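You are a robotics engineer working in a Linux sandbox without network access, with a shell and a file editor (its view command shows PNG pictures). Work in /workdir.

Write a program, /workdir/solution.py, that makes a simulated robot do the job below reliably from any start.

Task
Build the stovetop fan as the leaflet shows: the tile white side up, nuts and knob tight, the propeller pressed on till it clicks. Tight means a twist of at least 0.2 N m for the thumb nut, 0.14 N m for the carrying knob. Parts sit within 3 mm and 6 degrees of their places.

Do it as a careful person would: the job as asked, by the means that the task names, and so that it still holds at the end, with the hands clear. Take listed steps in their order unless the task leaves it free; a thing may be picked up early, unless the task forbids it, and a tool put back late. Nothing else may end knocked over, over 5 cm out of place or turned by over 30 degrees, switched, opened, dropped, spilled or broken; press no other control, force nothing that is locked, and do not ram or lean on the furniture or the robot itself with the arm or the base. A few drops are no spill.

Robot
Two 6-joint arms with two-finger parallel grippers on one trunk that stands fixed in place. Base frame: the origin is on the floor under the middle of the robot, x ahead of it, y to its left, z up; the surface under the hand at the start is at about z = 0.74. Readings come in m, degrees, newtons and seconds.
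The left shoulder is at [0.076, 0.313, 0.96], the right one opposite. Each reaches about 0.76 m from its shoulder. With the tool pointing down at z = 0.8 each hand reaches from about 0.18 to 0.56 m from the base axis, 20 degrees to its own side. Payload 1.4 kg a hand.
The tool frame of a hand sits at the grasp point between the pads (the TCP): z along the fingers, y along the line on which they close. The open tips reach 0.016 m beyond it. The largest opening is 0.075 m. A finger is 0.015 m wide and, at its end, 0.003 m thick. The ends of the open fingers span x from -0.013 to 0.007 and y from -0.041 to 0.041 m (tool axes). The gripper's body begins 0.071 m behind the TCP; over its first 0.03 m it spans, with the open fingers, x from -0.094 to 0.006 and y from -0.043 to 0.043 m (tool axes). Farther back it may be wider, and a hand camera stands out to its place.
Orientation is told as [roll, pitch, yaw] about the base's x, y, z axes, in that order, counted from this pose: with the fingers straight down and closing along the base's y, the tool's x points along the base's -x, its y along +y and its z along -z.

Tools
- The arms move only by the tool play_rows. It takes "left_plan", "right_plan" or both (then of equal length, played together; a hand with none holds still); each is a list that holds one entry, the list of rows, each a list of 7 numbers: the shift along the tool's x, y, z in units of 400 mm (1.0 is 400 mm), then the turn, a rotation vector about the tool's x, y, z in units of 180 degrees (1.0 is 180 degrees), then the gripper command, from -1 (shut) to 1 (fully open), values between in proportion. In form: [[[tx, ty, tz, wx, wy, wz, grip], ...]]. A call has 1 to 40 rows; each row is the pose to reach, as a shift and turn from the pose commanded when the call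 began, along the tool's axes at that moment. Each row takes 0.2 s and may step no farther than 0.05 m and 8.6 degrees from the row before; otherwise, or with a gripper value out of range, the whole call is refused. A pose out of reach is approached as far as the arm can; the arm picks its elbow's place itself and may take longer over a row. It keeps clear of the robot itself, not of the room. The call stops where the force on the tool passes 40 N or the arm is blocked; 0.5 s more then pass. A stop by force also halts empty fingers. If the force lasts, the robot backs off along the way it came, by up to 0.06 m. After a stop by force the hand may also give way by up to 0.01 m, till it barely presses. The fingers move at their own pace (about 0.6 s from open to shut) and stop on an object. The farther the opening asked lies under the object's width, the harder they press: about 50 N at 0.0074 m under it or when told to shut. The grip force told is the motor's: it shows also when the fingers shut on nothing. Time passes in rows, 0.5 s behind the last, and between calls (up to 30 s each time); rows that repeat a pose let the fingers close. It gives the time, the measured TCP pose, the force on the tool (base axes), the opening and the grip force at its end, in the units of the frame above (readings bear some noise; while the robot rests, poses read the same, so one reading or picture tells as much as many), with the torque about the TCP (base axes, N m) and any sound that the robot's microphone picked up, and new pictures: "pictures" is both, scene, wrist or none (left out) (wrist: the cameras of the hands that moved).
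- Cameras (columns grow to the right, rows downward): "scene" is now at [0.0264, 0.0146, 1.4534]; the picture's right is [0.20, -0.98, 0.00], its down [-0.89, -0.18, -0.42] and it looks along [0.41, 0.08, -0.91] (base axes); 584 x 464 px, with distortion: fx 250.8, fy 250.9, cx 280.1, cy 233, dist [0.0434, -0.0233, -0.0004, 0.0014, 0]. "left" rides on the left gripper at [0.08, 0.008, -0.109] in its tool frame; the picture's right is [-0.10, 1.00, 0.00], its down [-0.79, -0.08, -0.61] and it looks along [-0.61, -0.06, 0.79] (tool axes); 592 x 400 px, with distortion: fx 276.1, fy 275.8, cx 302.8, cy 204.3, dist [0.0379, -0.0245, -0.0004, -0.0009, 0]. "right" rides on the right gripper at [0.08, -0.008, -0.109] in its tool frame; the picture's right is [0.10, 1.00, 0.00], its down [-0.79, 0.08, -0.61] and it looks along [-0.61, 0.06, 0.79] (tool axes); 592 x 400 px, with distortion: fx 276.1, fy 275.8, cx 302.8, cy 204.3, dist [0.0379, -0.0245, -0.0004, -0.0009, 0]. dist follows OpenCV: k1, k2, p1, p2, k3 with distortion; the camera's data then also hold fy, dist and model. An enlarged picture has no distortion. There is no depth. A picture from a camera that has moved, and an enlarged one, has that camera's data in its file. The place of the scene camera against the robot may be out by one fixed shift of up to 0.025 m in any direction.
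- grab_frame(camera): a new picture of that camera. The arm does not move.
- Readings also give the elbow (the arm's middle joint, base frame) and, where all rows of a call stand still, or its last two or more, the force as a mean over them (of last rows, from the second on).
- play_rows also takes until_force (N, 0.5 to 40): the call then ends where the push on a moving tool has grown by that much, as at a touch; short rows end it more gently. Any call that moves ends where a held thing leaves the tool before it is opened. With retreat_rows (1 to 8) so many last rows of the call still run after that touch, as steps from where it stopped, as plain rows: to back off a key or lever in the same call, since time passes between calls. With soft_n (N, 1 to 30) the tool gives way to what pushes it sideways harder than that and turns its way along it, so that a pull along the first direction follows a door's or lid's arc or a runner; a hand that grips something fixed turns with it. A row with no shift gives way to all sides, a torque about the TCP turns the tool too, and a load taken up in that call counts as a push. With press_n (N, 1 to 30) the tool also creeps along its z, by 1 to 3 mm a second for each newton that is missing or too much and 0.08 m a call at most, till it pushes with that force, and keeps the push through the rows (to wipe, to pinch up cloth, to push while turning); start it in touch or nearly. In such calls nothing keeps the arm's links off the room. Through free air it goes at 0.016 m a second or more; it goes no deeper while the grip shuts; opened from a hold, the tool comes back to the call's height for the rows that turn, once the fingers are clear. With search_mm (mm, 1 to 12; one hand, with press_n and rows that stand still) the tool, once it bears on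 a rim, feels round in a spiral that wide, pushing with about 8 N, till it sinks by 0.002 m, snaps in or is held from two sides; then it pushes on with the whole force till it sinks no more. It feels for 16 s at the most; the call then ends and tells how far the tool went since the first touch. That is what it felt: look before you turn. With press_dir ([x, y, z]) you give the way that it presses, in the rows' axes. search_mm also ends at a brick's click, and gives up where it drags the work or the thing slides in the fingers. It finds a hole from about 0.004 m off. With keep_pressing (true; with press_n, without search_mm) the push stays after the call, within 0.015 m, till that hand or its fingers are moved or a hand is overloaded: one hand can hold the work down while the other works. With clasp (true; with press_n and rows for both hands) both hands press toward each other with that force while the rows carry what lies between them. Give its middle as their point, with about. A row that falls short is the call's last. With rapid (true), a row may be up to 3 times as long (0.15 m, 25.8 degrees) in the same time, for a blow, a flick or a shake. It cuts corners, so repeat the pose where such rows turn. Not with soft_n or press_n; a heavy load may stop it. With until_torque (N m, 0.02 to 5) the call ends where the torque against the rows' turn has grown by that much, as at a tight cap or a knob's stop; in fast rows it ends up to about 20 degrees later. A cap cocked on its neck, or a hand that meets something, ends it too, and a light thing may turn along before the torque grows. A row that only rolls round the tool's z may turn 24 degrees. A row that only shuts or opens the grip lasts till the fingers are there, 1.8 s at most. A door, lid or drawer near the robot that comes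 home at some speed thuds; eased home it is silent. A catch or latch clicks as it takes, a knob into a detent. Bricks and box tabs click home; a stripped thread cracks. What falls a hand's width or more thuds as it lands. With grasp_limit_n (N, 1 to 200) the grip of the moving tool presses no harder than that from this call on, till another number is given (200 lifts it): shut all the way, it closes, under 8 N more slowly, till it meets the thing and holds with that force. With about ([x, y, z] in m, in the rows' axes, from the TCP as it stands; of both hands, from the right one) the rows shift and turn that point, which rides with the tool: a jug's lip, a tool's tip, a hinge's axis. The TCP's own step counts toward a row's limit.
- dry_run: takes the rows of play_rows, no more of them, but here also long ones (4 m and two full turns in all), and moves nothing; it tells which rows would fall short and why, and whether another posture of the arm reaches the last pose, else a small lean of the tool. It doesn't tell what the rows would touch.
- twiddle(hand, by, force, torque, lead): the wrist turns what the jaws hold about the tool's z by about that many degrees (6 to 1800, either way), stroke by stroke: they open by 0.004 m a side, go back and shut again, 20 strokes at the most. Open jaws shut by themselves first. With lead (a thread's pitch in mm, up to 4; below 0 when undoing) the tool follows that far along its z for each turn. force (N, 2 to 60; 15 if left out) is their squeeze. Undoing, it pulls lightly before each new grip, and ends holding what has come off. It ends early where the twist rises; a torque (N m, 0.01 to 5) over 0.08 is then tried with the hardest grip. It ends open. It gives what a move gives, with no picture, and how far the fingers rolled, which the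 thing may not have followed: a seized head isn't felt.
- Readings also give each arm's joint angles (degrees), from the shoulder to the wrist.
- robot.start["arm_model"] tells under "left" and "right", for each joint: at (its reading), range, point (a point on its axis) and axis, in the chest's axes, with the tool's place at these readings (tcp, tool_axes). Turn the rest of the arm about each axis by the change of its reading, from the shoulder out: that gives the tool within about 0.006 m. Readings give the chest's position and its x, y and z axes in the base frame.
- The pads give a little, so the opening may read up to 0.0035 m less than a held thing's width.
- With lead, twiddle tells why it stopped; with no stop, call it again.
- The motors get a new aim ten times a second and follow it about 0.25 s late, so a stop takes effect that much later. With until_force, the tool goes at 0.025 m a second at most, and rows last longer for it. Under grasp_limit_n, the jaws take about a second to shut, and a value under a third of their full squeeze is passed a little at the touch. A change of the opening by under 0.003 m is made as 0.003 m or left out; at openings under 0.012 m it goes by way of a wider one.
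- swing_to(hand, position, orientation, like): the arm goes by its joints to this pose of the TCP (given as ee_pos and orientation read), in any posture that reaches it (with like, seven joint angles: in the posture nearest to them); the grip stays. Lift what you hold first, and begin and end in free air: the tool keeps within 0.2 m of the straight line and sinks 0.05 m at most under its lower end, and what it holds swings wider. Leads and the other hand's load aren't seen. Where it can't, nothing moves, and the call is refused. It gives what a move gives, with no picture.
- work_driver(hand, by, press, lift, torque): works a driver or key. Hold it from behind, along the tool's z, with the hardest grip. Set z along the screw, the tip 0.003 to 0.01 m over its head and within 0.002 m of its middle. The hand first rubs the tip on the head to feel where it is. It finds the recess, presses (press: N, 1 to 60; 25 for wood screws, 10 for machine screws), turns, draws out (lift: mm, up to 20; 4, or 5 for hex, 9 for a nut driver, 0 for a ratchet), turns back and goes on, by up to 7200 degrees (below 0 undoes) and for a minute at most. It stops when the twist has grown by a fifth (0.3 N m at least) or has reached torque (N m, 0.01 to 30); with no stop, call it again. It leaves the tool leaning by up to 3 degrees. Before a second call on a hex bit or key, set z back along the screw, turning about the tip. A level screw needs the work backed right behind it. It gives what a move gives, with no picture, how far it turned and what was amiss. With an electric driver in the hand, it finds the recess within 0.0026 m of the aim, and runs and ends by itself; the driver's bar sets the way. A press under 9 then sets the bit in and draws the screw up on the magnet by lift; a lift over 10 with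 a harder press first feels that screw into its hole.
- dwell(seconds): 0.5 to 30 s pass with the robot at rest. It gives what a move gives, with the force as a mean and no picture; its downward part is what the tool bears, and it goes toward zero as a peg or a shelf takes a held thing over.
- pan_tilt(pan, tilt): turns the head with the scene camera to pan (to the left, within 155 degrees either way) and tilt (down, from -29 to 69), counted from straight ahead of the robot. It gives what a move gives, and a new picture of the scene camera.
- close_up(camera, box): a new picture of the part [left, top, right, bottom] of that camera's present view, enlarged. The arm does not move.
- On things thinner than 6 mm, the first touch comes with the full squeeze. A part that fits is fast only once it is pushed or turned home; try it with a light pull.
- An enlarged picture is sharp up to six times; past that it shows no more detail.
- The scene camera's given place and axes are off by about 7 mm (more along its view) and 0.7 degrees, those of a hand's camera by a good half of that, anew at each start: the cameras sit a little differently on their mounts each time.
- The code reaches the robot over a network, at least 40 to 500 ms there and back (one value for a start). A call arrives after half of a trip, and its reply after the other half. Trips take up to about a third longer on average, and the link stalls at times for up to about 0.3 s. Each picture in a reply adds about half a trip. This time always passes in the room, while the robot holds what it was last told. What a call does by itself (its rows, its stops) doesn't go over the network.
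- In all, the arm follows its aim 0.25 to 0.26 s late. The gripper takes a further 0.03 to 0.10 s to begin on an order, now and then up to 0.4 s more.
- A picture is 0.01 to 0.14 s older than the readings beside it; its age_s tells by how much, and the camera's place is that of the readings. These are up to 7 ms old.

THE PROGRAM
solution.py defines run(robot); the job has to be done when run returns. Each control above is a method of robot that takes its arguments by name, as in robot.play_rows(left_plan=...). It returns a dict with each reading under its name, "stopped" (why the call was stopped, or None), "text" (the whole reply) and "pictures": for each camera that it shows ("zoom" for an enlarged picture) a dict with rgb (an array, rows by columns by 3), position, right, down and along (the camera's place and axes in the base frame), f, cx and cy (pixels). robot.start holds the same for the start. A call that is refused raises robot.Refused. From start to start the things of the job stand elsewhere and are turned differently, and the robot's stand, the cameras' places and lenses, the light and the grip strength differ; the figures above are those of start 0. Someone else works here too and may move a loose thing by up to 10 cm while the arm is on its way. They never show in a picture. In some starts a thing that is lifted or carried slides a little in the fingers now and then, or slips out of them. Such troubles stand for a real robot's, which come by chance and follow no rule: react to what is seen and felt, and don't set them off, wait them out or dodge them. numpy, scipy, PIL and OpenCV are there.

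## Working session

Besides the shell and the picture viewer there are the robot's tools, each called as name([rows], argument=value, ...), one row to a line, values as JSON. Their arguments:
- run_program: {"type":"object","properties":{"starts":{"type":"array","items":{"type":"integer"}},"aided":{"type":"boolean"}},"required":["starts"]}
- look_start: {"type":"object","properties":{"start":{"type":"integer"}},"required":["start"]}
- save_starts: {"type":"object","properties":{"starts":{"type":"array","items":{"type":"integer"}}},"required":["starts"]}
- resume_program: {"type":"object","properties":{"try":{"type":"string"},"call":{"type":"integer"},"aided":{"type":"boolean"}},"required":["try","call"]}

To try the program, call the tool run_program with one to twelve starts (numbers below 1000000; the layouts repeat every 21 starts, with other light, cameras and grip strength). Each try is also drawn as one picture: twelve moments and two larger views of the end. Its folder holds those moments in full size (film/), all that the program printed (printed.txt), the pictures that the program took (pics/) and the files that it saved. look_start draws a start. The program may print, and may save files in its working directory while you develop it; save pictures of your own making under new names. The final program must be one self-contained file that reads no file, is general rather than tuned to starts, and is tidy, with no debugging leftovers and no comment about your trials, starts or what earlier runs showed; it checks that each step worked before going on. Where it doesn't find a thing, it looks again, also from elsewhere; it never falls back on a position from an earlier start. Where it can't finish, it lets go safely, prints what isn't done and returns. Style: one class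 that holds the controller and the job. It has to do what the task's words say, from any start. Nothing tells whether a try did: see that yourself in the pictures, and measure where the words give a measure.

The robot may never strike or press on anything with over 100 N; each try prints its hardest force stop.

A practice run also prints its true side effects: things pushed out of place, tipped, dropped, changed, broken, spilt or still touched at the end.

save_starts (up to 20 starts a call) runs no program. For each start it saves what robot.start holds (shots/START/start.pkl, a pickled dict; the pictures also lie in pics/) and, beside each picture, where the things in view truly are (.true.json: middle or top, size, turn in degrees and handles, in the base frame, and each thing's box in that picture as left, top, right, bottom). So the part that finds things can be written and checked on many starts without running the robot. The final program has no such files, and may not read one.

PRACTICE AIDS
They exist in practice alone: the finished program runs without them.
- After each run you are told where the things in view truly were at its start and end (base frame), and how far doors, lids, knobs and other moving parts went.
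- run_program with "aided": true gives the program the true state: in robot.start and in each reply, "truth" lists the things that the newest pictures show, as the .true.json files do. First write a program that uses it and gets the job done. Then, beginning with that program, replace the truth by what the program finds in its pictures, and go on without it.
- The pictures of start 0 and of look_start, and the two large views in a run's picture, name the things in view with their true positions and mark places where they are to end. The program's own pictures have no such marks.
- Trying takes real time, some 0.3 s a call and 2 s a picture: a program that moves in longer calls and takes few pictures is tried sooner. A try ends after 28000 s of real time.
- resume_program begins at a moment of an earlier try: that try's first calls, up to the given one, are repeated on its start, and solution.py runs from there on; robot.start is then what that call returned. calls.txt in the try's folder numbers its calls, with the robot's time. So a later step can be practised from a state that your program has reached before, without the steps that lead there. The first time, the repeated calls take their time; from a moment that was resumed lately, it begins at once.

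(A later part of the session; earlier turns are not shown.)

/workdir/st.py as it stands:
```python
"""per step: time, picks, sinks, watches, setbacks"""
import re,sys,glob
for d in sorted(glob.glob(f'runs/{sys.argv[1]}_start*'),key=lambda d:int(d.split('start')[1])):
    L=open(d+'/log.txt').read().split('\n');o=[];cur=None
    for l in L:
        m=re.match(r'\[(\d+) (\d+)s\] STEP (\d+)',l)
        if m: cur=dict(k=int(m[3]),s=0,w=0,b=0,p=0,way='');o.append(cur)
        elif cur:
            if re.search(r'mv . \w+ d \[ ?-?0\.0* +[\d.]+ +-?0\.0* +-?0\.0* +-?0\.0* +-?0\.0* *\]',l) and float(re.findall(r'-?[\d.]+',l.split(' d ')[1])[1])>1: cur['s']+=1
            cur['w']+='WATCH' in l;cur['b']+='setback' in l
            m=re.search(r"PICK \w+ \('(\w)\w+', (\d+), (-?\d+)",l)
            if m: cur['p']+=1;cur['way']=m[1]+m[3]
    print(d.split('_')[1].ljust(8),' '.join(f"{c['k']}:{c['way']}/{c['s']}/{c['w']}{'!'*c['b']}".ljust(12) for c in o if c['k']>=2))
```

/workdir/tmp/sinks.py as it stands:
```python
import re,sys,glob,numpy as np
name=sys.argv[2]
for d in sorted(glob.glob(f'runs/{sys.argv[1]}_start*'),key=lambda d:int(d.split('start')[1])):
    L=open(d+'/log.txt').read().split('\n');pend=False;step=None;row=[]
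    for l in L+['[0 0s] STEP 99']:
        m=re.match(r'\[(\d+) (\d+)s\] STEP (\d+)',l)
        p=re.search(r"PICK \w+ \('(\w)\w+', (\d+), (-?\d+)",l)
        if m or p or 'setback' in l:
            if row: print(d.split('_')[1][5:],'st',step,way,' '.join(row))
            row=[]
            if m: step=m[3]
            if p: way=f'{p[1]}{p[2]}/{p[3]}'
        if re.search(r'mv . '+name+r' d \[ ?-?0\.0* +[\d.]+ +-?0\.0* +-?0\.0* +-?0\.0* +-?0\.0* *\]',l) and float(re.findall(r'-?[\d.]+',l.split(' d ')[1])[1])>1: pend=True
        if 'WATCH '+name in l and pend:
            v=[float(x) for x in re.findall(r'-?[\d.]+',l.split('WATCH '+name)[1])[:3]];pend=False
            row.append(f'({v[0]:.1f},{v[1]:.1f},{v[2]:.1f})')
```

```bash
cd /workdir && python3 tmp/sinks.py 071 nut; python3 st.py 071; for s in 0 2 3 4 6 8 9 11; do grep -E "DONE|TRUE end" runs/071_start$s/log.txt; done
```

```text
0 st 7 r30/30 (0.3,0.5,1.1) (-0.3,0.0,0.6) (-0.1,0.1,1.0) (-0.7,-0.1,0.1) (-0.7,-0.0,0.8) (-0.2,0.5,1.3) (-0.2,0.1,0.1) (-1.6,-0.8,-5.0)
0 st 8 r10/30 (-0.1,0.6,1.2) (-0.0,0.2,1.1) (-0.0,0.1,1.3) (1.2,0.1,-0.1) (-0.1,0.7,1.3) (-0.3,0.1,1.3) (1.1,-0.1,-4.9)
1 st 7 r10/30 (-0.2,0.5,1.3) (-0.1,0.3,1.2) (0.0,0.6,1.2) (-1.6,-0.9,-4.8)
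2 st 7 r10/30 (-0.1,0.2,1.4) (0.0,0.5,1.4) (0.4,0.5,1.3) (-0.5,0.3,0.9) (-0.0,0.1,1.4) (0.2,0.4,1.4) (-0.8,-0.4,0.0) (-0.1,0.1,1.3)
2 st 7 r20/30 (0.0,0.4,1.4) (0.1,0.6,1.5) (-0.4,0.2,1.4) (0.0,0.4,1.4) (0.4,0.5,1.3) (0.1,0.3,1.4) (-0.4,-0.1,0.6) (0.1,0.5,1.6)
2 st 7 l310/30 (1.1,0.0,0.9) (-1.8,-0.3,-4.9)
2 st 8 r350/30 (-0.3,1.0,1.3) (0.1,0.5,1.3) (-0.2,0.8,1.3) (0.5,0.4,1.4) (0.3,0.6,1.4) (-0.3,0.8,1.3) (0.6,0.3,0.8) (0.2,0.1,1.5)
2 st 8 r350/30 (0.3,0.6,1.3) (0.2,0.7,1.2) (-0.0,0.3,1.3) (0.3,0.9,1.2) (-0.4,0.7,1.2) (0.4,0.7,1.2) (0.8,-0.0,-0.2) (-0.1,0.2,1.3)
2 st 8 r0/30 (-0.0,0.3,1.3) (-0.5,0.6,1.2) (-0.5,0.3,1.2) (0.3,0.2,0.7) (0.5,0.2,1.3) (0.1,0.7,1.2) (0.2,0.1,0.6) (0.0,0.2,1.3)
2 st 8 r0/30 (-0.4,0.7,1.4) (-0.1,0.4,1.4) (0.3,0.6,1.4) (2.5,-0.7,-4.3)
3 st 7 r20/30 (-2.1,-1.2,-4.5)
3 st 8 r350/30 (0.3,0.3,1.8) (0.0,0.8,1.6) (0.2,0.4,1.8) (2.3,-0.4,-4.4)
4 st 7 r10/30 (0.1,0.6,1.7) (0.2,0.6,1.5) (-0.2,0.6,1.6) (-1.6,-0.5,-5.2)
4 st 8 r90/30 (-0.2,0.8,2.3) (0.2,0.5,2.2) (0.1,0.7,2.3) (-0.1,0.5,2.3) (0.0,0.4,2.2) (0.4,0.5,2.2) (0.1,-0.1,1.8) (0.2,1.0,2.2)
4 st 8 r40/30 (-0.4,0.9,2.3) (0.2,0.4,2.2) (-0.3,0.7,2.3) (0.8,-0.3,1.6) (0.7,0.6,2.3) (0.1,0.4,2.1) (0.3,-0.3,-4.9)
5 st 7 l300/30 (0.9,0.0,1.0) (-0.1,0.2,0.4) (0.9,0.0,0.9) (-0.5,0.2,-0.5) (5.2,-0.0,0.7) (4.6,0.0,0.3) (-7.2,0.6,0.8) (-0.1,0.3,-4.9)
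5 st 7 r20/30 (-0.5,0.8,3.8) (-0.4,1.1,3.8) (-0.4,0.9,3.7) (-0.6,0.9,3.9) (-0.6,1.1,3.8) (-0.5,0.7,3.6) (-0.1,1.0,4.0) (-0.7,1.1,3.7)
5 st 7 r10/30 (-0.3,1.0,3.5) (-0.0,1.1,3.5) (-0.5,1.2,3.6) (-0.1,1.2,3.6) (-0.3,0.7,3.4) (-0.8,0.7,3.5) (-0.4,1.2,3.5) (-0.6,1.1,3.6)
5 st 7 r20/30 (-0.5,0.9,3.6) (-0.8,1.1,3.7) (-0.7,0.7,3.5) (-0.2,1.1,3.9) (-0.5,1.0,3.8) (-0.5,1.1,3.7) (-0.1,1.0,3.7) (-0.0,0.9,3.6)
5 st 7 r10/30 (-0.9,0.8,3.5) (-0.2,1.1,3.4) (-0.4,1.3,3.4) (-0.3,1.0,3.4) (-0.7,0.9,3.4) (-0.2,1.4,3.3) (-0.4,0.3,3.4) (-0.5,1.0,3.4)
5 st 7 r10/30 (-0.1,1.0,3.5) (-0.6,0.8,3.7) (-0.6,0.8,3.5) (-0.5,1.0,3.5) (-0.7,1.1,3.6) (-0.7,0.8,3.7) (-0.2,1.2,3.8) (-0.6,1.0,3.9)
6 st 7 l280/30 (-0.2,0.0,-0.2) (-0.5,-0.0,-0.2) (1.8,-0.1,1.1) (-1.3,0.1,-4.8)
6 st 8 r60/40 (0.4,0.5,0.9) (0.0,0.8,0.9) (0.1,0.1,1.0) (-0.2,0.4,0.9) (-0.5,0.1,0.9) (-0.2,0.6,0.9) (0.4,0.4,-0.2) (-0.2,0.7,0.8)
6 st 8 r50/40 (-0.0,0.7,0.9) (0.3,0.2,0.9) (-0.1,-0.0,1.0) (0.1,-0.5,0.3) (-0.1,1.0,0.8) (-0.0,0.9,0.8) (0.3,-0.5,-0.6) (-0.5,1.8,0.8)
6 st 8 r50/40 (-0.1,0.6,0.9) (0.3,0.3,0.9) (-0.2,0.8,0.9) (0.9,-0.4,-0.2) (-0.5,0.4,1.0) (-0.0,0.6,0.9) (-0.1,0.0,-0.0) (-0.1,0.8,0.9)
6 st 8 r50/40 (-0.2,0.7,0.9) (-0.0,0.3,0.9) (0.2,0.7,1.0) (-0.1,0.7,0.9) (-0.5,0.5,0.9) (-0.3,0.9,0.7) (0.9,-0.7,-5.2)
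7 st 7 r30/30 (0.1,0.1,1.4) (0.5,0.4,1.4) (0.2,0.3,1.6) (0.2,0.5,1.4) (-0.5,0.6,1.5) (-0.2,0.4,1.5) (0.3,0.5,1.4) (-0.2,0.3,1.5)
7 st 7 r30/30 (-0.4,0.3,1.4) (-0.3,0.2,1.5) (0.5,0.4,1.5) (0.4,0.5,1.4) (-0.2,0.3,1.4) (0.1,0.2,1.5) (-0.4,-0.0,0.7) (-0.3,0.2,1.6)
7 st 7 r30/30 (-0.2,0.3,1.5) (0.5,0.6,1.3) (-0.4,0.5,1.4) (-1.0,-0.3,0.5) (-0.2,0.2,1.4) (0.2,0.4,1.5) (0.3,0.5,1.4) (-0.5,0.8,1.6)
7 st 7 r30/30 (-0.1,0.7,1.4) (0.3,0.7,1.3) (-0.5,0.3,1.3) (0.2,0.5,1.3) (0.0,0.3,1.3) (-0.3,0.1,1.6) (0.4,0.4,1.2) (-0.2,0.6,1.3)
7 st 7 r30/30 (-0.1,0.4,1.4) (0.4,0.8,1.2) (0.3,0.4,1.4) (0.1,0.6,1.2) (-0.3,0.3,1.3) (-0.2,0.2,1.5) (-0.3,0.0,0.6) (-0.3,0.3,1.5)
7 st 7 r30/30 (0.2,0.5,1.4) (0.3,0.4,1.3) (0.1,0.3,1.4) (0.2,0.5,1.3) (0.4,0.7,1.1) (-0.6,0.2,1.3) (-0.4,-0.2,0.4) (-0.1,0.4,1.2)
7 st 7 r30/30 (-0.2,0.2,1.4) (0.2,0.8,1.4) (-0.0,0.6,1.3) (-0.1,0.2,1.3) (-0.1,0.4,1.2) (0.1,0.7,1.4) (0.4,0.7,1.2) (-0.1,0.3,1.3)
7 st 7 r30/30 (-0.1,0.5,1.3) (0.3,0.6,1.1) (-0.5,0.1,1.1) (-0.2,0.5,1.0) (-0.1,0.2,1.1) (0.1,0.6,1.2) (-0.3,-0.1,0.7) (0.0,0.2,1.2)
8 st 7 l310/30 (1.0,0.1,1.0) (1.2,-0.1,0.9) (2.9,-0.1,1.0) (-0.6,-0.2,0.4) (0.6,-0.1,1.1) (2.5,-0.3,1.1) (-1.3,-0.3,-4.8)
8 st 8 r30/30 (0.6,0.6,2.0) (-0.5,0.7,1.6) (0.3,0.4,1.7) (1.2,-0.3,0.3) (-0.1,0.6,1.6) (0.1,0.4,1.6) (1.2,-0.2,-4.5)
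9 st 7 r10/30 (-0.1,0.4,1.4) (-0.2,0.5,1.4) (0.4,0.5,1.3) (-0.3,-0.1,0.7) (-0.1,0.3,1.2) (-0.1,0.6,1.3) (0.0,-0.0,0.5) (-0.2,0.6,1.4)
9 st 7 r0/30 (0.0,0.2,1.4) (-0.1,0.4,1.4) (-0.6,0.3,1.4) (-0.1,0.6,1.3) (0.1,0.5,1.3) (-0.1,0.5,1.3) (-0.8,-0.5,-0.0) (-0.1,0.1,1.2)
9 st 7 r0/30 (-0.2,0.5,1.6) (0.3,0.3,1.3) (-0.1,0.2,1.5) (-0.1,0.3,1.4) (-0.1,0.4,1.5) (0.1,0.7,1.6) (-0.2,0.2,0.8) (0.1,0.6,1.5)
9 st 7 r0/30 (0.1,0.3,1.4) (0.3,0.6,1.4) (-0.3,0.3,1.4) (-0.2,0.2,1.3) (-0.4,0.2,1.4) (-0.2,0.6,1.5) (0.5,0.4,1.4) (-0.3,0.3,1.5)
9 st 7 r0/30 (-0.2,0.3,1.4) (0.3,0.7,1.4) (0.2,0.2,1.4) (0.2,0.4,1.5) (-0.5,0.3,1.5) (-0.1,0.3,1.4) (-1.1,-0.9,-4.7)
9 st 8 r70/30 (0.9,0.2,0.3) (0.7,0.4,0.4) (-0.4,0.7,1.4) (2.1,-0.4,-2.4) (-0.4,0.8,1.6) (-0.8,0.5,1.4) (1.6,-0.1,-4.1)
11 st 7 r80/30 (0.2,0.6,1.2) (0.1,0.6,1.1) (-0.3,0.3,1.2) (0.3,0.7,1.1) (-0.4,0.5,1.1) (0.2,0.2,1.3) (-1.2,-0.5,-4.8)
11 st 8 r20/30 (0.2,0.8,1.8) (-0.3,0.6,1.7) (1.0,0.4,2.3) (-0.1,0.7,1.8) (0.4,0.5,2.1) (0.3,0.6,1.9) (1.8,-1.3,-4.4)
start0   2:r40/1/8    3:l0/1/13    4:l0/1/11!   5:l0/1/8     6:l20/1/21!  7:r30/8/40!  8:r30/7/31   9:l10/1/13!! 10:r40/1/9   11:r-10/0/21
start1   2:r35/1/8    3:l0/1/8     4:l0/1/6     5:l20/1/8    6:l20/1/15   7:r30/4/19   8:r30/0/0!!!!!!!!
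start2   2:r35/1/9    3:l0/1/13!   4:l0/3/20    5:l10/1/11   6:l20/1/31!  7:l30/18/88!! 8:r30/28/142!!! 9:l10/1/5    10:r40/1/10  11:r-10/0/10
start3   2:r40/1/8    3:r0/1/8     4:l0/1/6     5:l10/1/8    6:l10/1/8    7:r30/1/6    8:r30/4/17   9:l10/1/5    10:r40/1/8   11:r-10/0/44
start4   2:r40/1/10   3:l0/1/14    4:l0/1/9     5:l0/1/15    6:l20/1/14   7:r30/4/18   8:r30/15/78! 9:l10/1/6    10:r40/2/9   11:r-10/0/8!
start5   2:r35/1/8!   3:l10/1/13!  4:l0/1/7     5:l20/1/8    6:l20/1/14   7:r30/48/237!!!!!!!!
start6   2:r40/1/10   3:l20/1/14   4:l0/1/6     5:l0/1/12    6:l10/2/20   7:l30/4/18   8:r40/31/143!!! 9:l10/1/7    10:r40/1/8   11:r-20/0/9 
start7   2:r40/1/9    3:l0/1/8     4:l0/1/8     5:l0/1/8     6:l20/1/10   7:r30/64/345!!!!!!!!
start8   2:r40/1/10!  3:l20/1/14   4:l0/1/6     5:l20/1/7    6:l20/1/8    7:l30/7/33   8:r30/7/34   9:l10/1/5    10:r40/1/15  11:r-10/0/14
start9   2:r35/1/9    3:l0/1/13    4:r0/1/9     5:l0/1/11    6:l0/1/14    7:r30/39/191!!!!! 8:r30/7/41!! 9:l10/1/6    10:r40/1/11  11:r-10/0/33
start10  2:r40/1/8!   3:l0/1/10    4:l20/1/6    5:l45/0/0!!!!!!!!
start11  2:r40/1/10   3:l10/1/10   4:l0/1/8     5:l20/1/7    6:l20/1/9    7:r30/7/46   8:r30/7/35   9:l10/1/15   10:r40/1/7   11:r-10/0/23
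[1799 3083s] DONE cpu 351
[1803 3095s] TRUE end [0.357, -0.01, 0.791] 3.0 therm -1,-58,15 y-73 t0 | tile -0,-1,79 y-90 t0 | block 1,-4,134 y-1 t0 | motor 0,-49,138 y-1 t92 | space 59,-1,79 y4 t0 | space -60,-0,79 y-23 t0 | nut -60,-0,98 y85 t0 | nut 60,-1,98 y33 t0 | knob 1,-1,190 y-149 t0 | prope 0,-73,137 y-1 t92
[2365 3556s] DONE cpu 439
[2369 3567s] TRUE end [0.353, 0.0, 0.791] 3.0 therm -0,-60,15 y122 t0 | tile -0,-0,79 y-180 t0 | block -1,-3,134 y1 t0 | motor -1,-49,138 y1 t92 | space 60,-1,79 y-25 t0 | space -60,-1,79 y162 t0 | nut 60,-1,98 y99 t0 | nut -60,-0,98 y-83 t0 | knob -1,-0,190 y-112 t0 | prope -1,-73,137 y25 t92
[1534 2860s] DONE cpu 266
[1538 2873s] TRUE end [0.338, -0.003, 0.791] 2.0 therm -0,-59,15 y-179 t0 | tile 1,-1,79 y-90 t0 | block 1,-4,134 y0 t0 | motor 1,-48,138 y0 t92 | space 60,-1,79 y-41 t0 | space -60,-0,79 y125 t0 | nut -59,1,98 y-17 t0 | nut 61,0,98 y6 t0 | knob 1,0,191 y-137 t0 | prope 1,-72,137 y44 t92
[1535 2295s] DONE cpu 243
[1539 2305s] TRUE end [0.348, -0.005, 0.791] 2.0 therm 1,-59,15 y91 t0 | tile -0,1,79 y90 t0 | block 1,-3,134 y0 t0 | motor -0,-48,138 y0 t92 | space -59,2,79 y-20 t0 | space 60,0,79 y-118 t0 | nut 60,0,98 y-139 t0 | nut -60,1,98 y-157 t0 | knob 1,0,190 y-133 t0 | prope 0,-72,137 y9 t92
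[1902 3144s] DONE cpu 298
[1906 3156s] TRUE end [0.352, -0.009, 0.791] 3.0 therm -0,-58,15 y151 t0 | tile -1,-0,79 y-89 t0 | block -1,-2,134 y0 t0 | motor -0,-47,138 y0 t92 | space -61,-1,79 y-49 t0 | space 59,0,79 y-36 t0 | nut -60,-0,98 y154 t0 | knob -1,1,190 y-135 t0 | prope -1,-72,137 y1 t92
[1428 2247s] DONE cpu 233
[1432 2258s] TRUE end [0.342, -0.003, 0.791] 2.0 therm 1,-59,15 y87 t0 | tile -0,-0,79 y-90 t0 | block 1,-4,134 y0 t0 | motor 1,-49,138 y0 t92 | space 60,-1,79 y35 t0 | space -60,-1,79 y27 t0 | nut 60,-1,98 y134 t0 | nut -60,-0,98 y-39 t0 | knob 1,-1,190 y29 t0 | prope 1,-73,137 y0 t92
[2426 3933s] DONE cpu 464
[2430 3946s] TRUE end [0.349, -0.007, 0.791] 3.0 therm -0,-59,15 y83 t0 | tile -0,-0,79 y90 t0 | block 1,-4,134 y-1 t0 | motor 0,-48,138 y-1 t92 | space 61,-1,79 y109 t0 | space -59,-0,79 y-89 t0 | nut -59,1,98 y86 t0 | nut 60,0,98 y-30 t0 | knob 1,-1,190 y156 t0 | prope 0,-72,137 y54 t92
[1526 2424s] DONE cpu 232
[1530 2436s] TRUE end [0.344, -0.003, 0.791] 2.0 therm -0,-59,15 y-154 t0 | tile -0,1,79 y-90 t0 | block 1,-3,134 y0 t0 | motor 0,-47,138 y0 t92 | space 60,-1,79 y117 t0 | space -60,-0,79 y-95 t0 | nut -60,1,98 y-173 t0 | nut 60,0,98 y149 t0 | knob 1,1,190 y-26 t0 | prope 0,-71,137 y-148 t92
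```

```bash
cd /workdir && grep -h "setback" runs/071_start*/log.txt | sed 's/^\[[0-9]* [0-9]*s\] //' | sort | uniq -c | sort -rn; for s in 0 2 3 4 6 8 9 11; do echo "s$s: $(grep -h 'fit knob' runs/071_start$s/log.txt | sed 's/.*q=\([0-9.]*\).*/\1/' | tr '\n' ' ' | cut -c1-260)"; done
```

```text
     26 setback: the nut does not go in
      8 setback: the spacer is not between the fingers
      8 setback: the nut is not to be seen
      3 setback: the nut is not where it was
      2 setback: the tile does not sit in its place
      2 setback: the thermometer is not where it was
      2 setback: the right arm was stopped: stopped in row 7 (right hand): the held thing left the tool; the commanded pose is now the measured one
      2 setback: the right arm was stopped: stopped in row 11 (right hand): the held thing left the tool; the commanded pose is now the measured one
      1 setback: the right arm was stopped: stopped in row 5 (right hand): the held thing left the tool; the commanded pose is now the measured one
      1 setback: the right arm was stopped: stopped in row 10 (right hand): the held thing left the tool; the commanded pose is now the measured one
      1 setback: the propeller is not where it was
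      1 setback: the nut does not sit in its place
      1 setback: the left arm was stopped: stopped in row 9 (left hand): the held thing left the tool; the commanded pose is now the measured one
      1 setback: the knob is not between the fingers
      1 setback: the knob does not show between the fingers
      1 setback: the fingers do not hold the foot
      1 setback: the block does not show at the fan
      1 setback: the block does not come to rest over its place
s0: 0.45 0.81 0.81 0.82 0.81 0.81 0.77 0.72 0.74 0.70 0.66 0.49 0.48 0.45 0.80 0.44 0.68 0.40 0.49 0.40 0.32 0.77 0.39 0.48 0.68 0.68 0.50 0.47 0.46 0.51 0.52 0.54 0.56 0.54 0.68 0.79 0.77 0.73 0.72 0.66 0.66 0.66 0.69 0.59 0.59 0.60 0.60 0.57 0.47 0.47 0.36 0.43 
s2: 0.42 0.87 0.87 0.84 0.83 0.77 0.73 0.71 0.72 0.83 0.86 0.86 0.86 0.86 0.86 0.86 0.86 0.78 0.75 0.71 0.71 0.66 0.66 0.66 0.67 0.55 0.55 0.55 0.55 0.56 0.65 0.64 0.69 0.64 
s3: 0.39 0.39 0.86 0.39 0.83 0.82 0.74 0.72 0.74 0.73 0.72 0.74 0.73 0.81 0.76 0.73 0.75 0.68 0.68 0.68 0.68 0.64 0.65 0.65 0.67 0.65 0.71 0.63 
s4: 0.41 0.82 0.82 0.81 0.85 0.78 0.74 0.74 0.73 0.67 0.67 0.67 0.67 0.64 0.64 0.65 0.63 0.65 0.66 0.75 0.72 
s6: 0.69 0.82 0.80 0.80 0.81 0.79 0.75 0.71 0.67 0.67 0.67 0.66 0.63 0.56 0.57 0.55 0.56 0.55 0.55 0.71 0.65 
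s8: 0.42 0.44 0.45 0.78 0.43 0.78 0.41 0.78 0.83 0.76 0.73 0.72 0.74 0.73 0.73 0.69 0.70 0.70 0.66 0.64 0.62 0.64 0.63 0.66 0.72 0.68 
s9: 0.80 0.80 0.80 0.82 0.82 0.80 0.81 0.81 0.80 0.78 0.74 0.70 0.72 0.71 0.72 0.72 0.73 0.72 0.70 0.72 0.76 0.82 0.77 0.73 0.68 0.68 0.68 0.66 0.65 0.63 0.64 0.64 0.65 0.64 0.71 0.62 
s11: 0.38 0.80 0.37 0.81 0.79 0.75 0.72 0.71 0.71 0.72 0.70 0.70 0.70 0.66 0.62 0.58 0.54 0.56 0.53 0.53 0.53 0.55 0.55 0.54 0.56 0.56 0.53 0.54 0.56 0.73 0.68 
```

```bash
cd /workdir && cat mont.py; ls runs/071_start3/fits | grep knob | head -40; ls runs/071_start3; ls runs/071_start3/pics | head -5; ls runs/071_start3/pics | wc -l
```

```text
import sys, cv2, numpy as np
def montage(files, out, cols=2, scale=1.0, label=True):
    ims=[]
    for f in files:
        im=cv2.imread(f) if isinstance(f,str) else f
        if scale!=1: im=cv2.resize(im,None,fx=scale,fy=scale,interpolation=cv2.INTER_AREA if scale<1 else cv2.INTER_CUBIC)
        im=im.copy()
        if label and isinstance(f,str): cv2.putText(im,'/'.join(f.split('/')[-3:]).replace('pics/',''),(4,14),0,0.45,(0,255,255),1)
        ims.append(im)
    h=max(i.shape[0] for i in ims); w=max(i.shape[1] for i in ims)
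    rows=(len(ims)+cols-1)//cols
    M=np.zeros((rows*h,cols*w,3),np.uint8)
    for k,im in enumerate(ims):
        r,c=divmod(k,cols); M[r*h:r*h+im.shape[0],c*w:c*w+im.shape[1]]=im
    cv2.imwrite(out,M)
if __name__=='__main__':
    montage(sys.argv[4:],sys.argv[1],int(sys.argv[2]),float(sys.argv[3]))
0030_knob0.jpg
0031_knob0.jpg
0032_knob0.jpg
0079_knob0.jpg
0080_knob0.jpg
0210_knob0.jpg
0985_knob0.jpg
0987_knob0.jpg
0989_knob0.jpg
0991_knob0.jpg
0993_knob0.jpg
0995_knob0.jpg
1001_knob0.jpg
1004_knob0.jpg
1006_knob0.jpg
1008_knob0.jpg
1010_knob0.jpg
1012_knob0.jpg
1014_knob0.jpg
1017_knob0.jpg
1020_knob0.jpg
1023_knob0.jpg
1026_knob0.jpg
1028_knob0.jpg
1036_knob0.jpg
1036_knob1.jpg
1145_knob0.jpg
1145_knob1.jpg
calls.txt
film
film.png
fits
fits.pkl
kd.pkl
log.txt
mv.pkl
pics
printed.txt
s0.pkl
s1.pkl
s10.pkl
s11.pkl
s2.pkl
s3.pkl
s4.pkl
s5.pkl
s6.pkl
s7.pkl
s8.pkl
s9.pkl
solution.py
000_left.json
000_left.png
000_right.json
000_right.png
000_scene.json
1626
```

```bash
cd /workdir && ls runs/071_start0/fits | grep knob | tr '\n' ' '; grep -n "STEP 9" runs/071_start0/log.txt; awk '/STEP 9/,/STEP 10/' runs/071_start0/log.txt | grep -E "knob|setback" | grep -v " mv " | cut -c1-170 | head -60
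```

```text
0024_knob0.jpg 0025_knob0.jpg 0064_knob0.jpg 0314_knob0.jpg 0537_knob0.jpg 0640_knob0.jpg 1199_knob0.jpg 1201_knob0.jpg 1208_knob0.jpg 1211_knob0.jpg 1213_knob0.jpg 1215_knob0.jpg 1217_knob0.jpg 1219_knob0.jpg 1236_knob0.jpg 1237_knob-0.jpg 1238_knob-0.jpg 1239_knob--0.jpg 1240_knob--0.jpg 1241_knob--0.jpg 1242_knob--0.jpg 1245_knob0.jpg 1246_knob-0.jpg 1247_knob--0.jpg 1250_knob0.jpg 1252_knob0.jpg 1254_knob0.jpg 1256_knob0.jpg 1258_knob0.jpg 1260_knob0.jpg 1262_knob0.jpg 1264_knob0.jpg 1270_knob0.jpg 1273_knob0.jpg 1275_knob0.jpg 1277_knob0.jpg 1279_knob0.jpg 1281_knob0.jpg 1283_knob0.jpg 1286_knob0.jpg 1289_knob0.jpg 1292_knob0.jpg 1295_knob0.jpg 1298_knob0.jpg 1303_knob0.jpg 1309_knob0.jpg 1322_knob0.jpg 1323_knob-0.jpg 1324_knob-0.jpg 1325_knob-0.jpg 1326_knob-0.jpg 1327_knob--0.jpg 1328_knob--0.jpg 1329_knob--0.jpg 1330_knob--0.jpg 1333_knob0.jpg 1334_knob-0.jpg 1335_knob--0.jpg 1338_knob0.jpg 1340_knob0.jpg 1342_knob0.jpg 1344_knob0.jpg 1346_knob0.jpg 1348_knob0.jpg 1351_knob0.jpg 1354_knob0.jpg 1357_knob0.jpg 1360_knob0.jpg 1363_knob0.jpg 1366_knob0.jpg 1369_knob0.jpg 1372_knob0.jpg 1374_knob0.jpg 1382_knob0.jpg 1382_knob1.jpg 1518_knob0.jpg 1518_knob1.jpg 1111:[1195 2070s] STEP 9 the knob cpu 243
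[1195 2070s] STEP 9 the knob cpu 243
[1195 2070s] MAKE_REACHABLE knob
[1195 2070s] DRAW_NEARER knob
[1199 2089s]   fit knob q=0.77 at [744.52 499.04 741.98] yaw 1.9 tilt 0.9 d [-3.79  4.25  5.66  0.07 -0.67 -0.  ]
[1201 2091s]   fit knob q=0.72 at [743.88 499.26 741.86] yaw 1.9 tilt 1.0 d [-0.64  0.24 -0.11  0.02 -0.14  0.  ]
[1208 2110s]   fit knob q=0.74 at [686.2  483.54 742.45] yaw 1.9 tilt 1.1 d [ 9.79  3.03  0.4  -0.03 -0.07 -0.  ]
[1208 2110s] PICK knob ('left', 15, 50) [686.2  483.54]
[1211 2119s]   fit knob q=0.70 at [683.91 485.07 740.9 ] yaw 1.9 tilt 1.1 d [-2.26  1.6  -1.52  0.25  0.08  0.  ]
[1213 2121s]   fit knob q=0.66 at [683.74 484.62 740.83] yaw 1.9 tilt 1.2 d [-0.19 -0.45 -0.06  0.13  0.03  0.  ]
[1215 2124s]   fit knob q=0.49 at [683.45 485.01 740.25] yaw 1.9 tilt 1.2 d [-0.29  0.39 -0.58  0.09 -0.04  0.  ]
[1217 2126s]   fit knob q=0.48 at [683.89 484.73 740.39] yaw 1.9 tilt 1.2 d [ 0.44 -0.29  0.13  0.1   0.09  0.  ]
[1219 2129s]   fit knob q=0.45 at [683.92 484.29 740.43] yaw 1.9 tilt 1.2 d [ 0.01 -0.44  0.05  0.02  0.01  0.  ]
[1219 2129s] setback: the knob is not between the fingers
[1236 2140s]   fit knob q=0.80 at [690.19 482.67 736.49] yaw -0.4 tilt 0.3 d [ 4.09  1.99 -3.51  0.23 -0.18 -0.37]
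[1237 2140s]   fit knob- q=0.44 at [ 873.17 -444.29  738.09] yaw 10.0 tilt 0.1 d [   1.32   17.81   -1.91    0.16    0.   -169.99]
[1238 2140s]   fit knob- q=0.68 at [693.96 485.75 734.88] yaw -143.3 tilt 0.2 d [-5.08 -7.94 -5.12 -0.09  0.21 36.66]
[1239 2140s]   fit knob-- q=0.40 at [ 878.64 -440.71  736.51] yaw -9.9 tilt 0.1 d [  5.63 -12.28  -3.49  -0.05  -0.03  -9.89]
[1240 2140s]   fit knob-- q=0.49 at [698.52 489.11 740.4 ] yaw 4.4 tilt 0.0 d [11.95  9.12  0.4   0.01 -0.03  4.42]
[1241 2140s]   fit knob-- q=0.40 at [ 883.91 -461.3   738.19] yaw -10.1 tilt 0.3 d [ 11.89  -1.14  -1.81   0.19  -0.17 -10.1 ]
[1242 2140s]   fit knob-- q=0.32 at [ 878.99 -433.98  737.56] yaw 5.7 tilt 0.1 d [ 30.77 -25.4   -2.44  -0.01  -0.07   5.66]
[1242 2140s] EXAMINE knob
[1245 2161s]   fit knob q=0.77 at [680.89 484.62 741.27] yaw 4.3 tilt 0.9 d [-0.74  4.13  1.27  0.44 -0.79  4.31]
[1246 2161s]   fit knob- q=0.39 at [677.51 483.54 742.2 ] yaw 18.2 tilt 0.1 d [  13.33   -2.08    2.2     0.1     0.02 -161.78]
[1247 2161s]   fit knob-- q=0.48 at [683.48 485.28 753.31] yaw -6.3 tilt 0.4 d [-10.1    1.84  13.31   0.41  -0.18  -6.25]
[1247 2161s] PICK knob ('left', 15, 50) [680.89 484.62]
[1250 2169s]   fit knob q=0.68 at [684.88 482.53 741.43] yaw 4.3 tilt 1.3 d [ 3.83 -2.39  0.12  0.25 -0.27  0.  ]
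[1252 2171s]   fit knob q=0.68 at [684.42 482.67 740.62] yaw 4.3 tilt 1.2 d [-0.47  0.17 -0.8   0.02  0.12  0.  ]
[1254 2174s]   fit knob q=0.50 at [684.64 482.53 740.26] yaw 4.3 tilt 1.0 d [ 0.2  -0.16 -0.36  0.04  0.25  0.  ]
[1256 2176s]   fit knob q=0.47 at [684.45 483.   740.5 ] yaw 4.3 tilt 1.0 d [-0.15  0.48  0.24  0.04  0.02  0.  ]
[1258 2179s]   fit knob q=0.46 at [684.47 482.84 740.36] yaw 4.3 tilt 1.0 d [ 0.   -0.16 -0.14 -0.02  0.06 -0.  ]
[1260 2181s]   fit knob q=0.51 at [682.77 482.59 741.25] yaw 4.0 tilt 2.9 d [-1.88 -0.26  0.91  0.83 -2.79 -0.1 ]
[1260 2181s]   fit knob q=0.52 at [680.52 481.93 742.14] yaw 4.0 tilt 4.9 d [-4.17 -0.75  1.8   1.14 -4.79 -0.05]
[1260 2181s]   fit knob q=0.54 at [683.83 482.91 741.49] yaw 4.0 tilt 7.7 d [-0.79 -0.02  1.15  1.9  -7.49 -0.01]
[1262 2184s]   fit knob q=0.56 at [672.76 479.69 784.88] yaw 3.9 tilt 4.3 d [-2.38 -0.53  1.05  0.31 -1.68 -0.05]
[1264 2189s]   fit knob q=0.54 at [539.63 439.73 768.13] yaw 1.2 tilt 0.5 d [-0.3   0.29  0.03  0.52 -0.11 -0.16]
[1270 2198s]   fit knob q=0.68 at [547.14 439.93 740.57] yaw 1.0 tilt 0.7 d [ 4.28  0.29  0.57  0.53 -0.45  0.  ]
[1270 2198s] PICK knob ('left', 15, 10) [547.14 439.93]
[1273 2205s]   fit knob q=0.79 at [547.49 440.24 738.49] yaw 1.0 tilt 0.5 d [ 0.34  0.29 -2.08 -0.09  0.34  0.  ]
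[1275 2207s]   fit knob q=0.77 at [547.92 440.49 738.96] yaw 1.0 tilt 0.7 d [ 0.43  0.25  0.46  0.07 -0.29  0.  ]
[1277 2210s]   fit knob q=0.73 at [547.24 440.06 738.4 ] yaw 1.0 tilt 0.8 d [-0.69 -0.42 -0.56  0.12 -0.11  0.  ]
[1279 2212s]   fit knob q=0.72 at [547.7  440.05 738.82] yaw 1.0 tilt 0.9 d [ 0.46 -0.01  0.41  0.02 -0.13  0.  ]
[1281 2214s]   fit knob q=0.66 at [547.82 439.93 738.74] yaw 0.8 tilt 0.7 d [ 0.27  0.19 -0.16  0.54 -0.47 -0.02]
[1281 2214s]   fit knob q=0.66 at [547.82 439.93 738.74] yaw 0.8 tilt 0.7 d [ 0.27  0.2  -0.16  0.55 -0.46 -0.03]
[1281 2214s]   fit knob q=0.66 at [547.82 439.93 738.74] yaw 0.8 tilt 0.7 d [ 0.27  0.2  -0.16  0.55 -0.46 -0.03]
[1283 2217s]   fit knob q=0.69 at [542.87 438.16 783.2 ] yaw 0.8 tilt 0.5 d [-0.01  0.   -0.04 -0.11  0.33  0.05]
[1286 2225s]   fit knob q=0.59 at [355.15  21.01 953.83] yaw -61.2 tilt 0.7 d [ 0.02 -0.04 -0.    0.07 -0.18 -0.03]
[1286 2225s]   fit knob q=0.59 at [355.15  21.02 953.84] yaw -61.2 tilt 0.8 d [ 0.01 -0.04  0.01  0.07 -0.23 -0.03]
[1286 2225s]   fit knob q=0.60 at [355.13  21.07 953.88] yaw -61.2 tilt 0.6 d [-0.04 -0.02  0.05  0.19 -0.12  0.03]
[1286 2225s] WATCH knob [-0.74  2.97 31.14] tilt [-0.6  0.2] yaw -15.3 q 0.59 fan [352.7  17.8 741.2] [ 0.1 -0.2]
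[1289 2229s]   fit knob q=0.60 at [354.75  19.99 936.71] yaw -61.1 tilt 0.7 d [-0.03  0.   -0.   -0.1  -0.14  0.06]
[1289 2229s] WATCH knob [ 0.1   2.72 10.68] tilt [-0.3  0.3] yaw -15.0 q 0.60 fan [352.   17.3 741.3] [ 0.2 -0.2]
[1292 2232s]   fit knob q=0.57 at [354.25  18.61 936.4 ] yaw -64.8 tilt 0.3 d [ 0.05 -0.01 -0.09  0.01  0.12 -0.03]
[1292 2232s] WATCH knob [ 0.3   1.47 10.64] tilt [-0.2 -0.3] yaw -18.7 q 0.57 fan [351.9  16.9 741.1] [ 0.1 -0.3]
[1295 2235s]   fit knob q=0.47 at [352.87  17.53 931.69] yaw -67.9 tilt 0.9 d [-0.1   0.02  0.19  0.01 -0.06 -0.03]
[1295 2235s]   fit knob q=0.47 at [352.79  17.66 931.88] yaw -67.9 tilt 0.9 d [-0.25 -0.    0.38 -0.   -0.06 -0.03]
[1295 2235s]   fit knob q=0.36 at [353.13  14.83 932.25] yaw -68.1 tilt 17.6 d [  2.5   -0.75   0.75   4.4  -17.12   0.12]
[1295 2235s] WATCH knob [ 0.24 -0.82  6.03] tilt [0.3 0.6] yaw -21.9 q 0.47 fan [352.4  17.5 741. ] [ 0.1 -0.2]
[1298 2238s]   fit knob q=0.43 at [353.87  18.25 931.96] yaw -69.1 tilt 0.7 d [-0.06 -0.04  0.07 -0.03 -0.01  0.  ]
[1298 2238s] setback: the knob does not show between the fingers
[1303 2251s]   fit knob q=0.70 at [537.52 437.29 766.04] yaw 1.3 tilt 1.0 d [ 0.05  0.02 -0.1   0.05  0.23  0.03]
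```

```bash
cd /workdir && F=runs/071_start0/fits; python3 mont.py tmp/m.png 3 .85 $F/1211_knob0.jpg $F/1219_knob0.jpg $F/1275_knob0.jpg $F/1286_knob0.jpg $F/1298_knob0.jpg $F/1382_knob1.jpg
```

```text
(no output)
```

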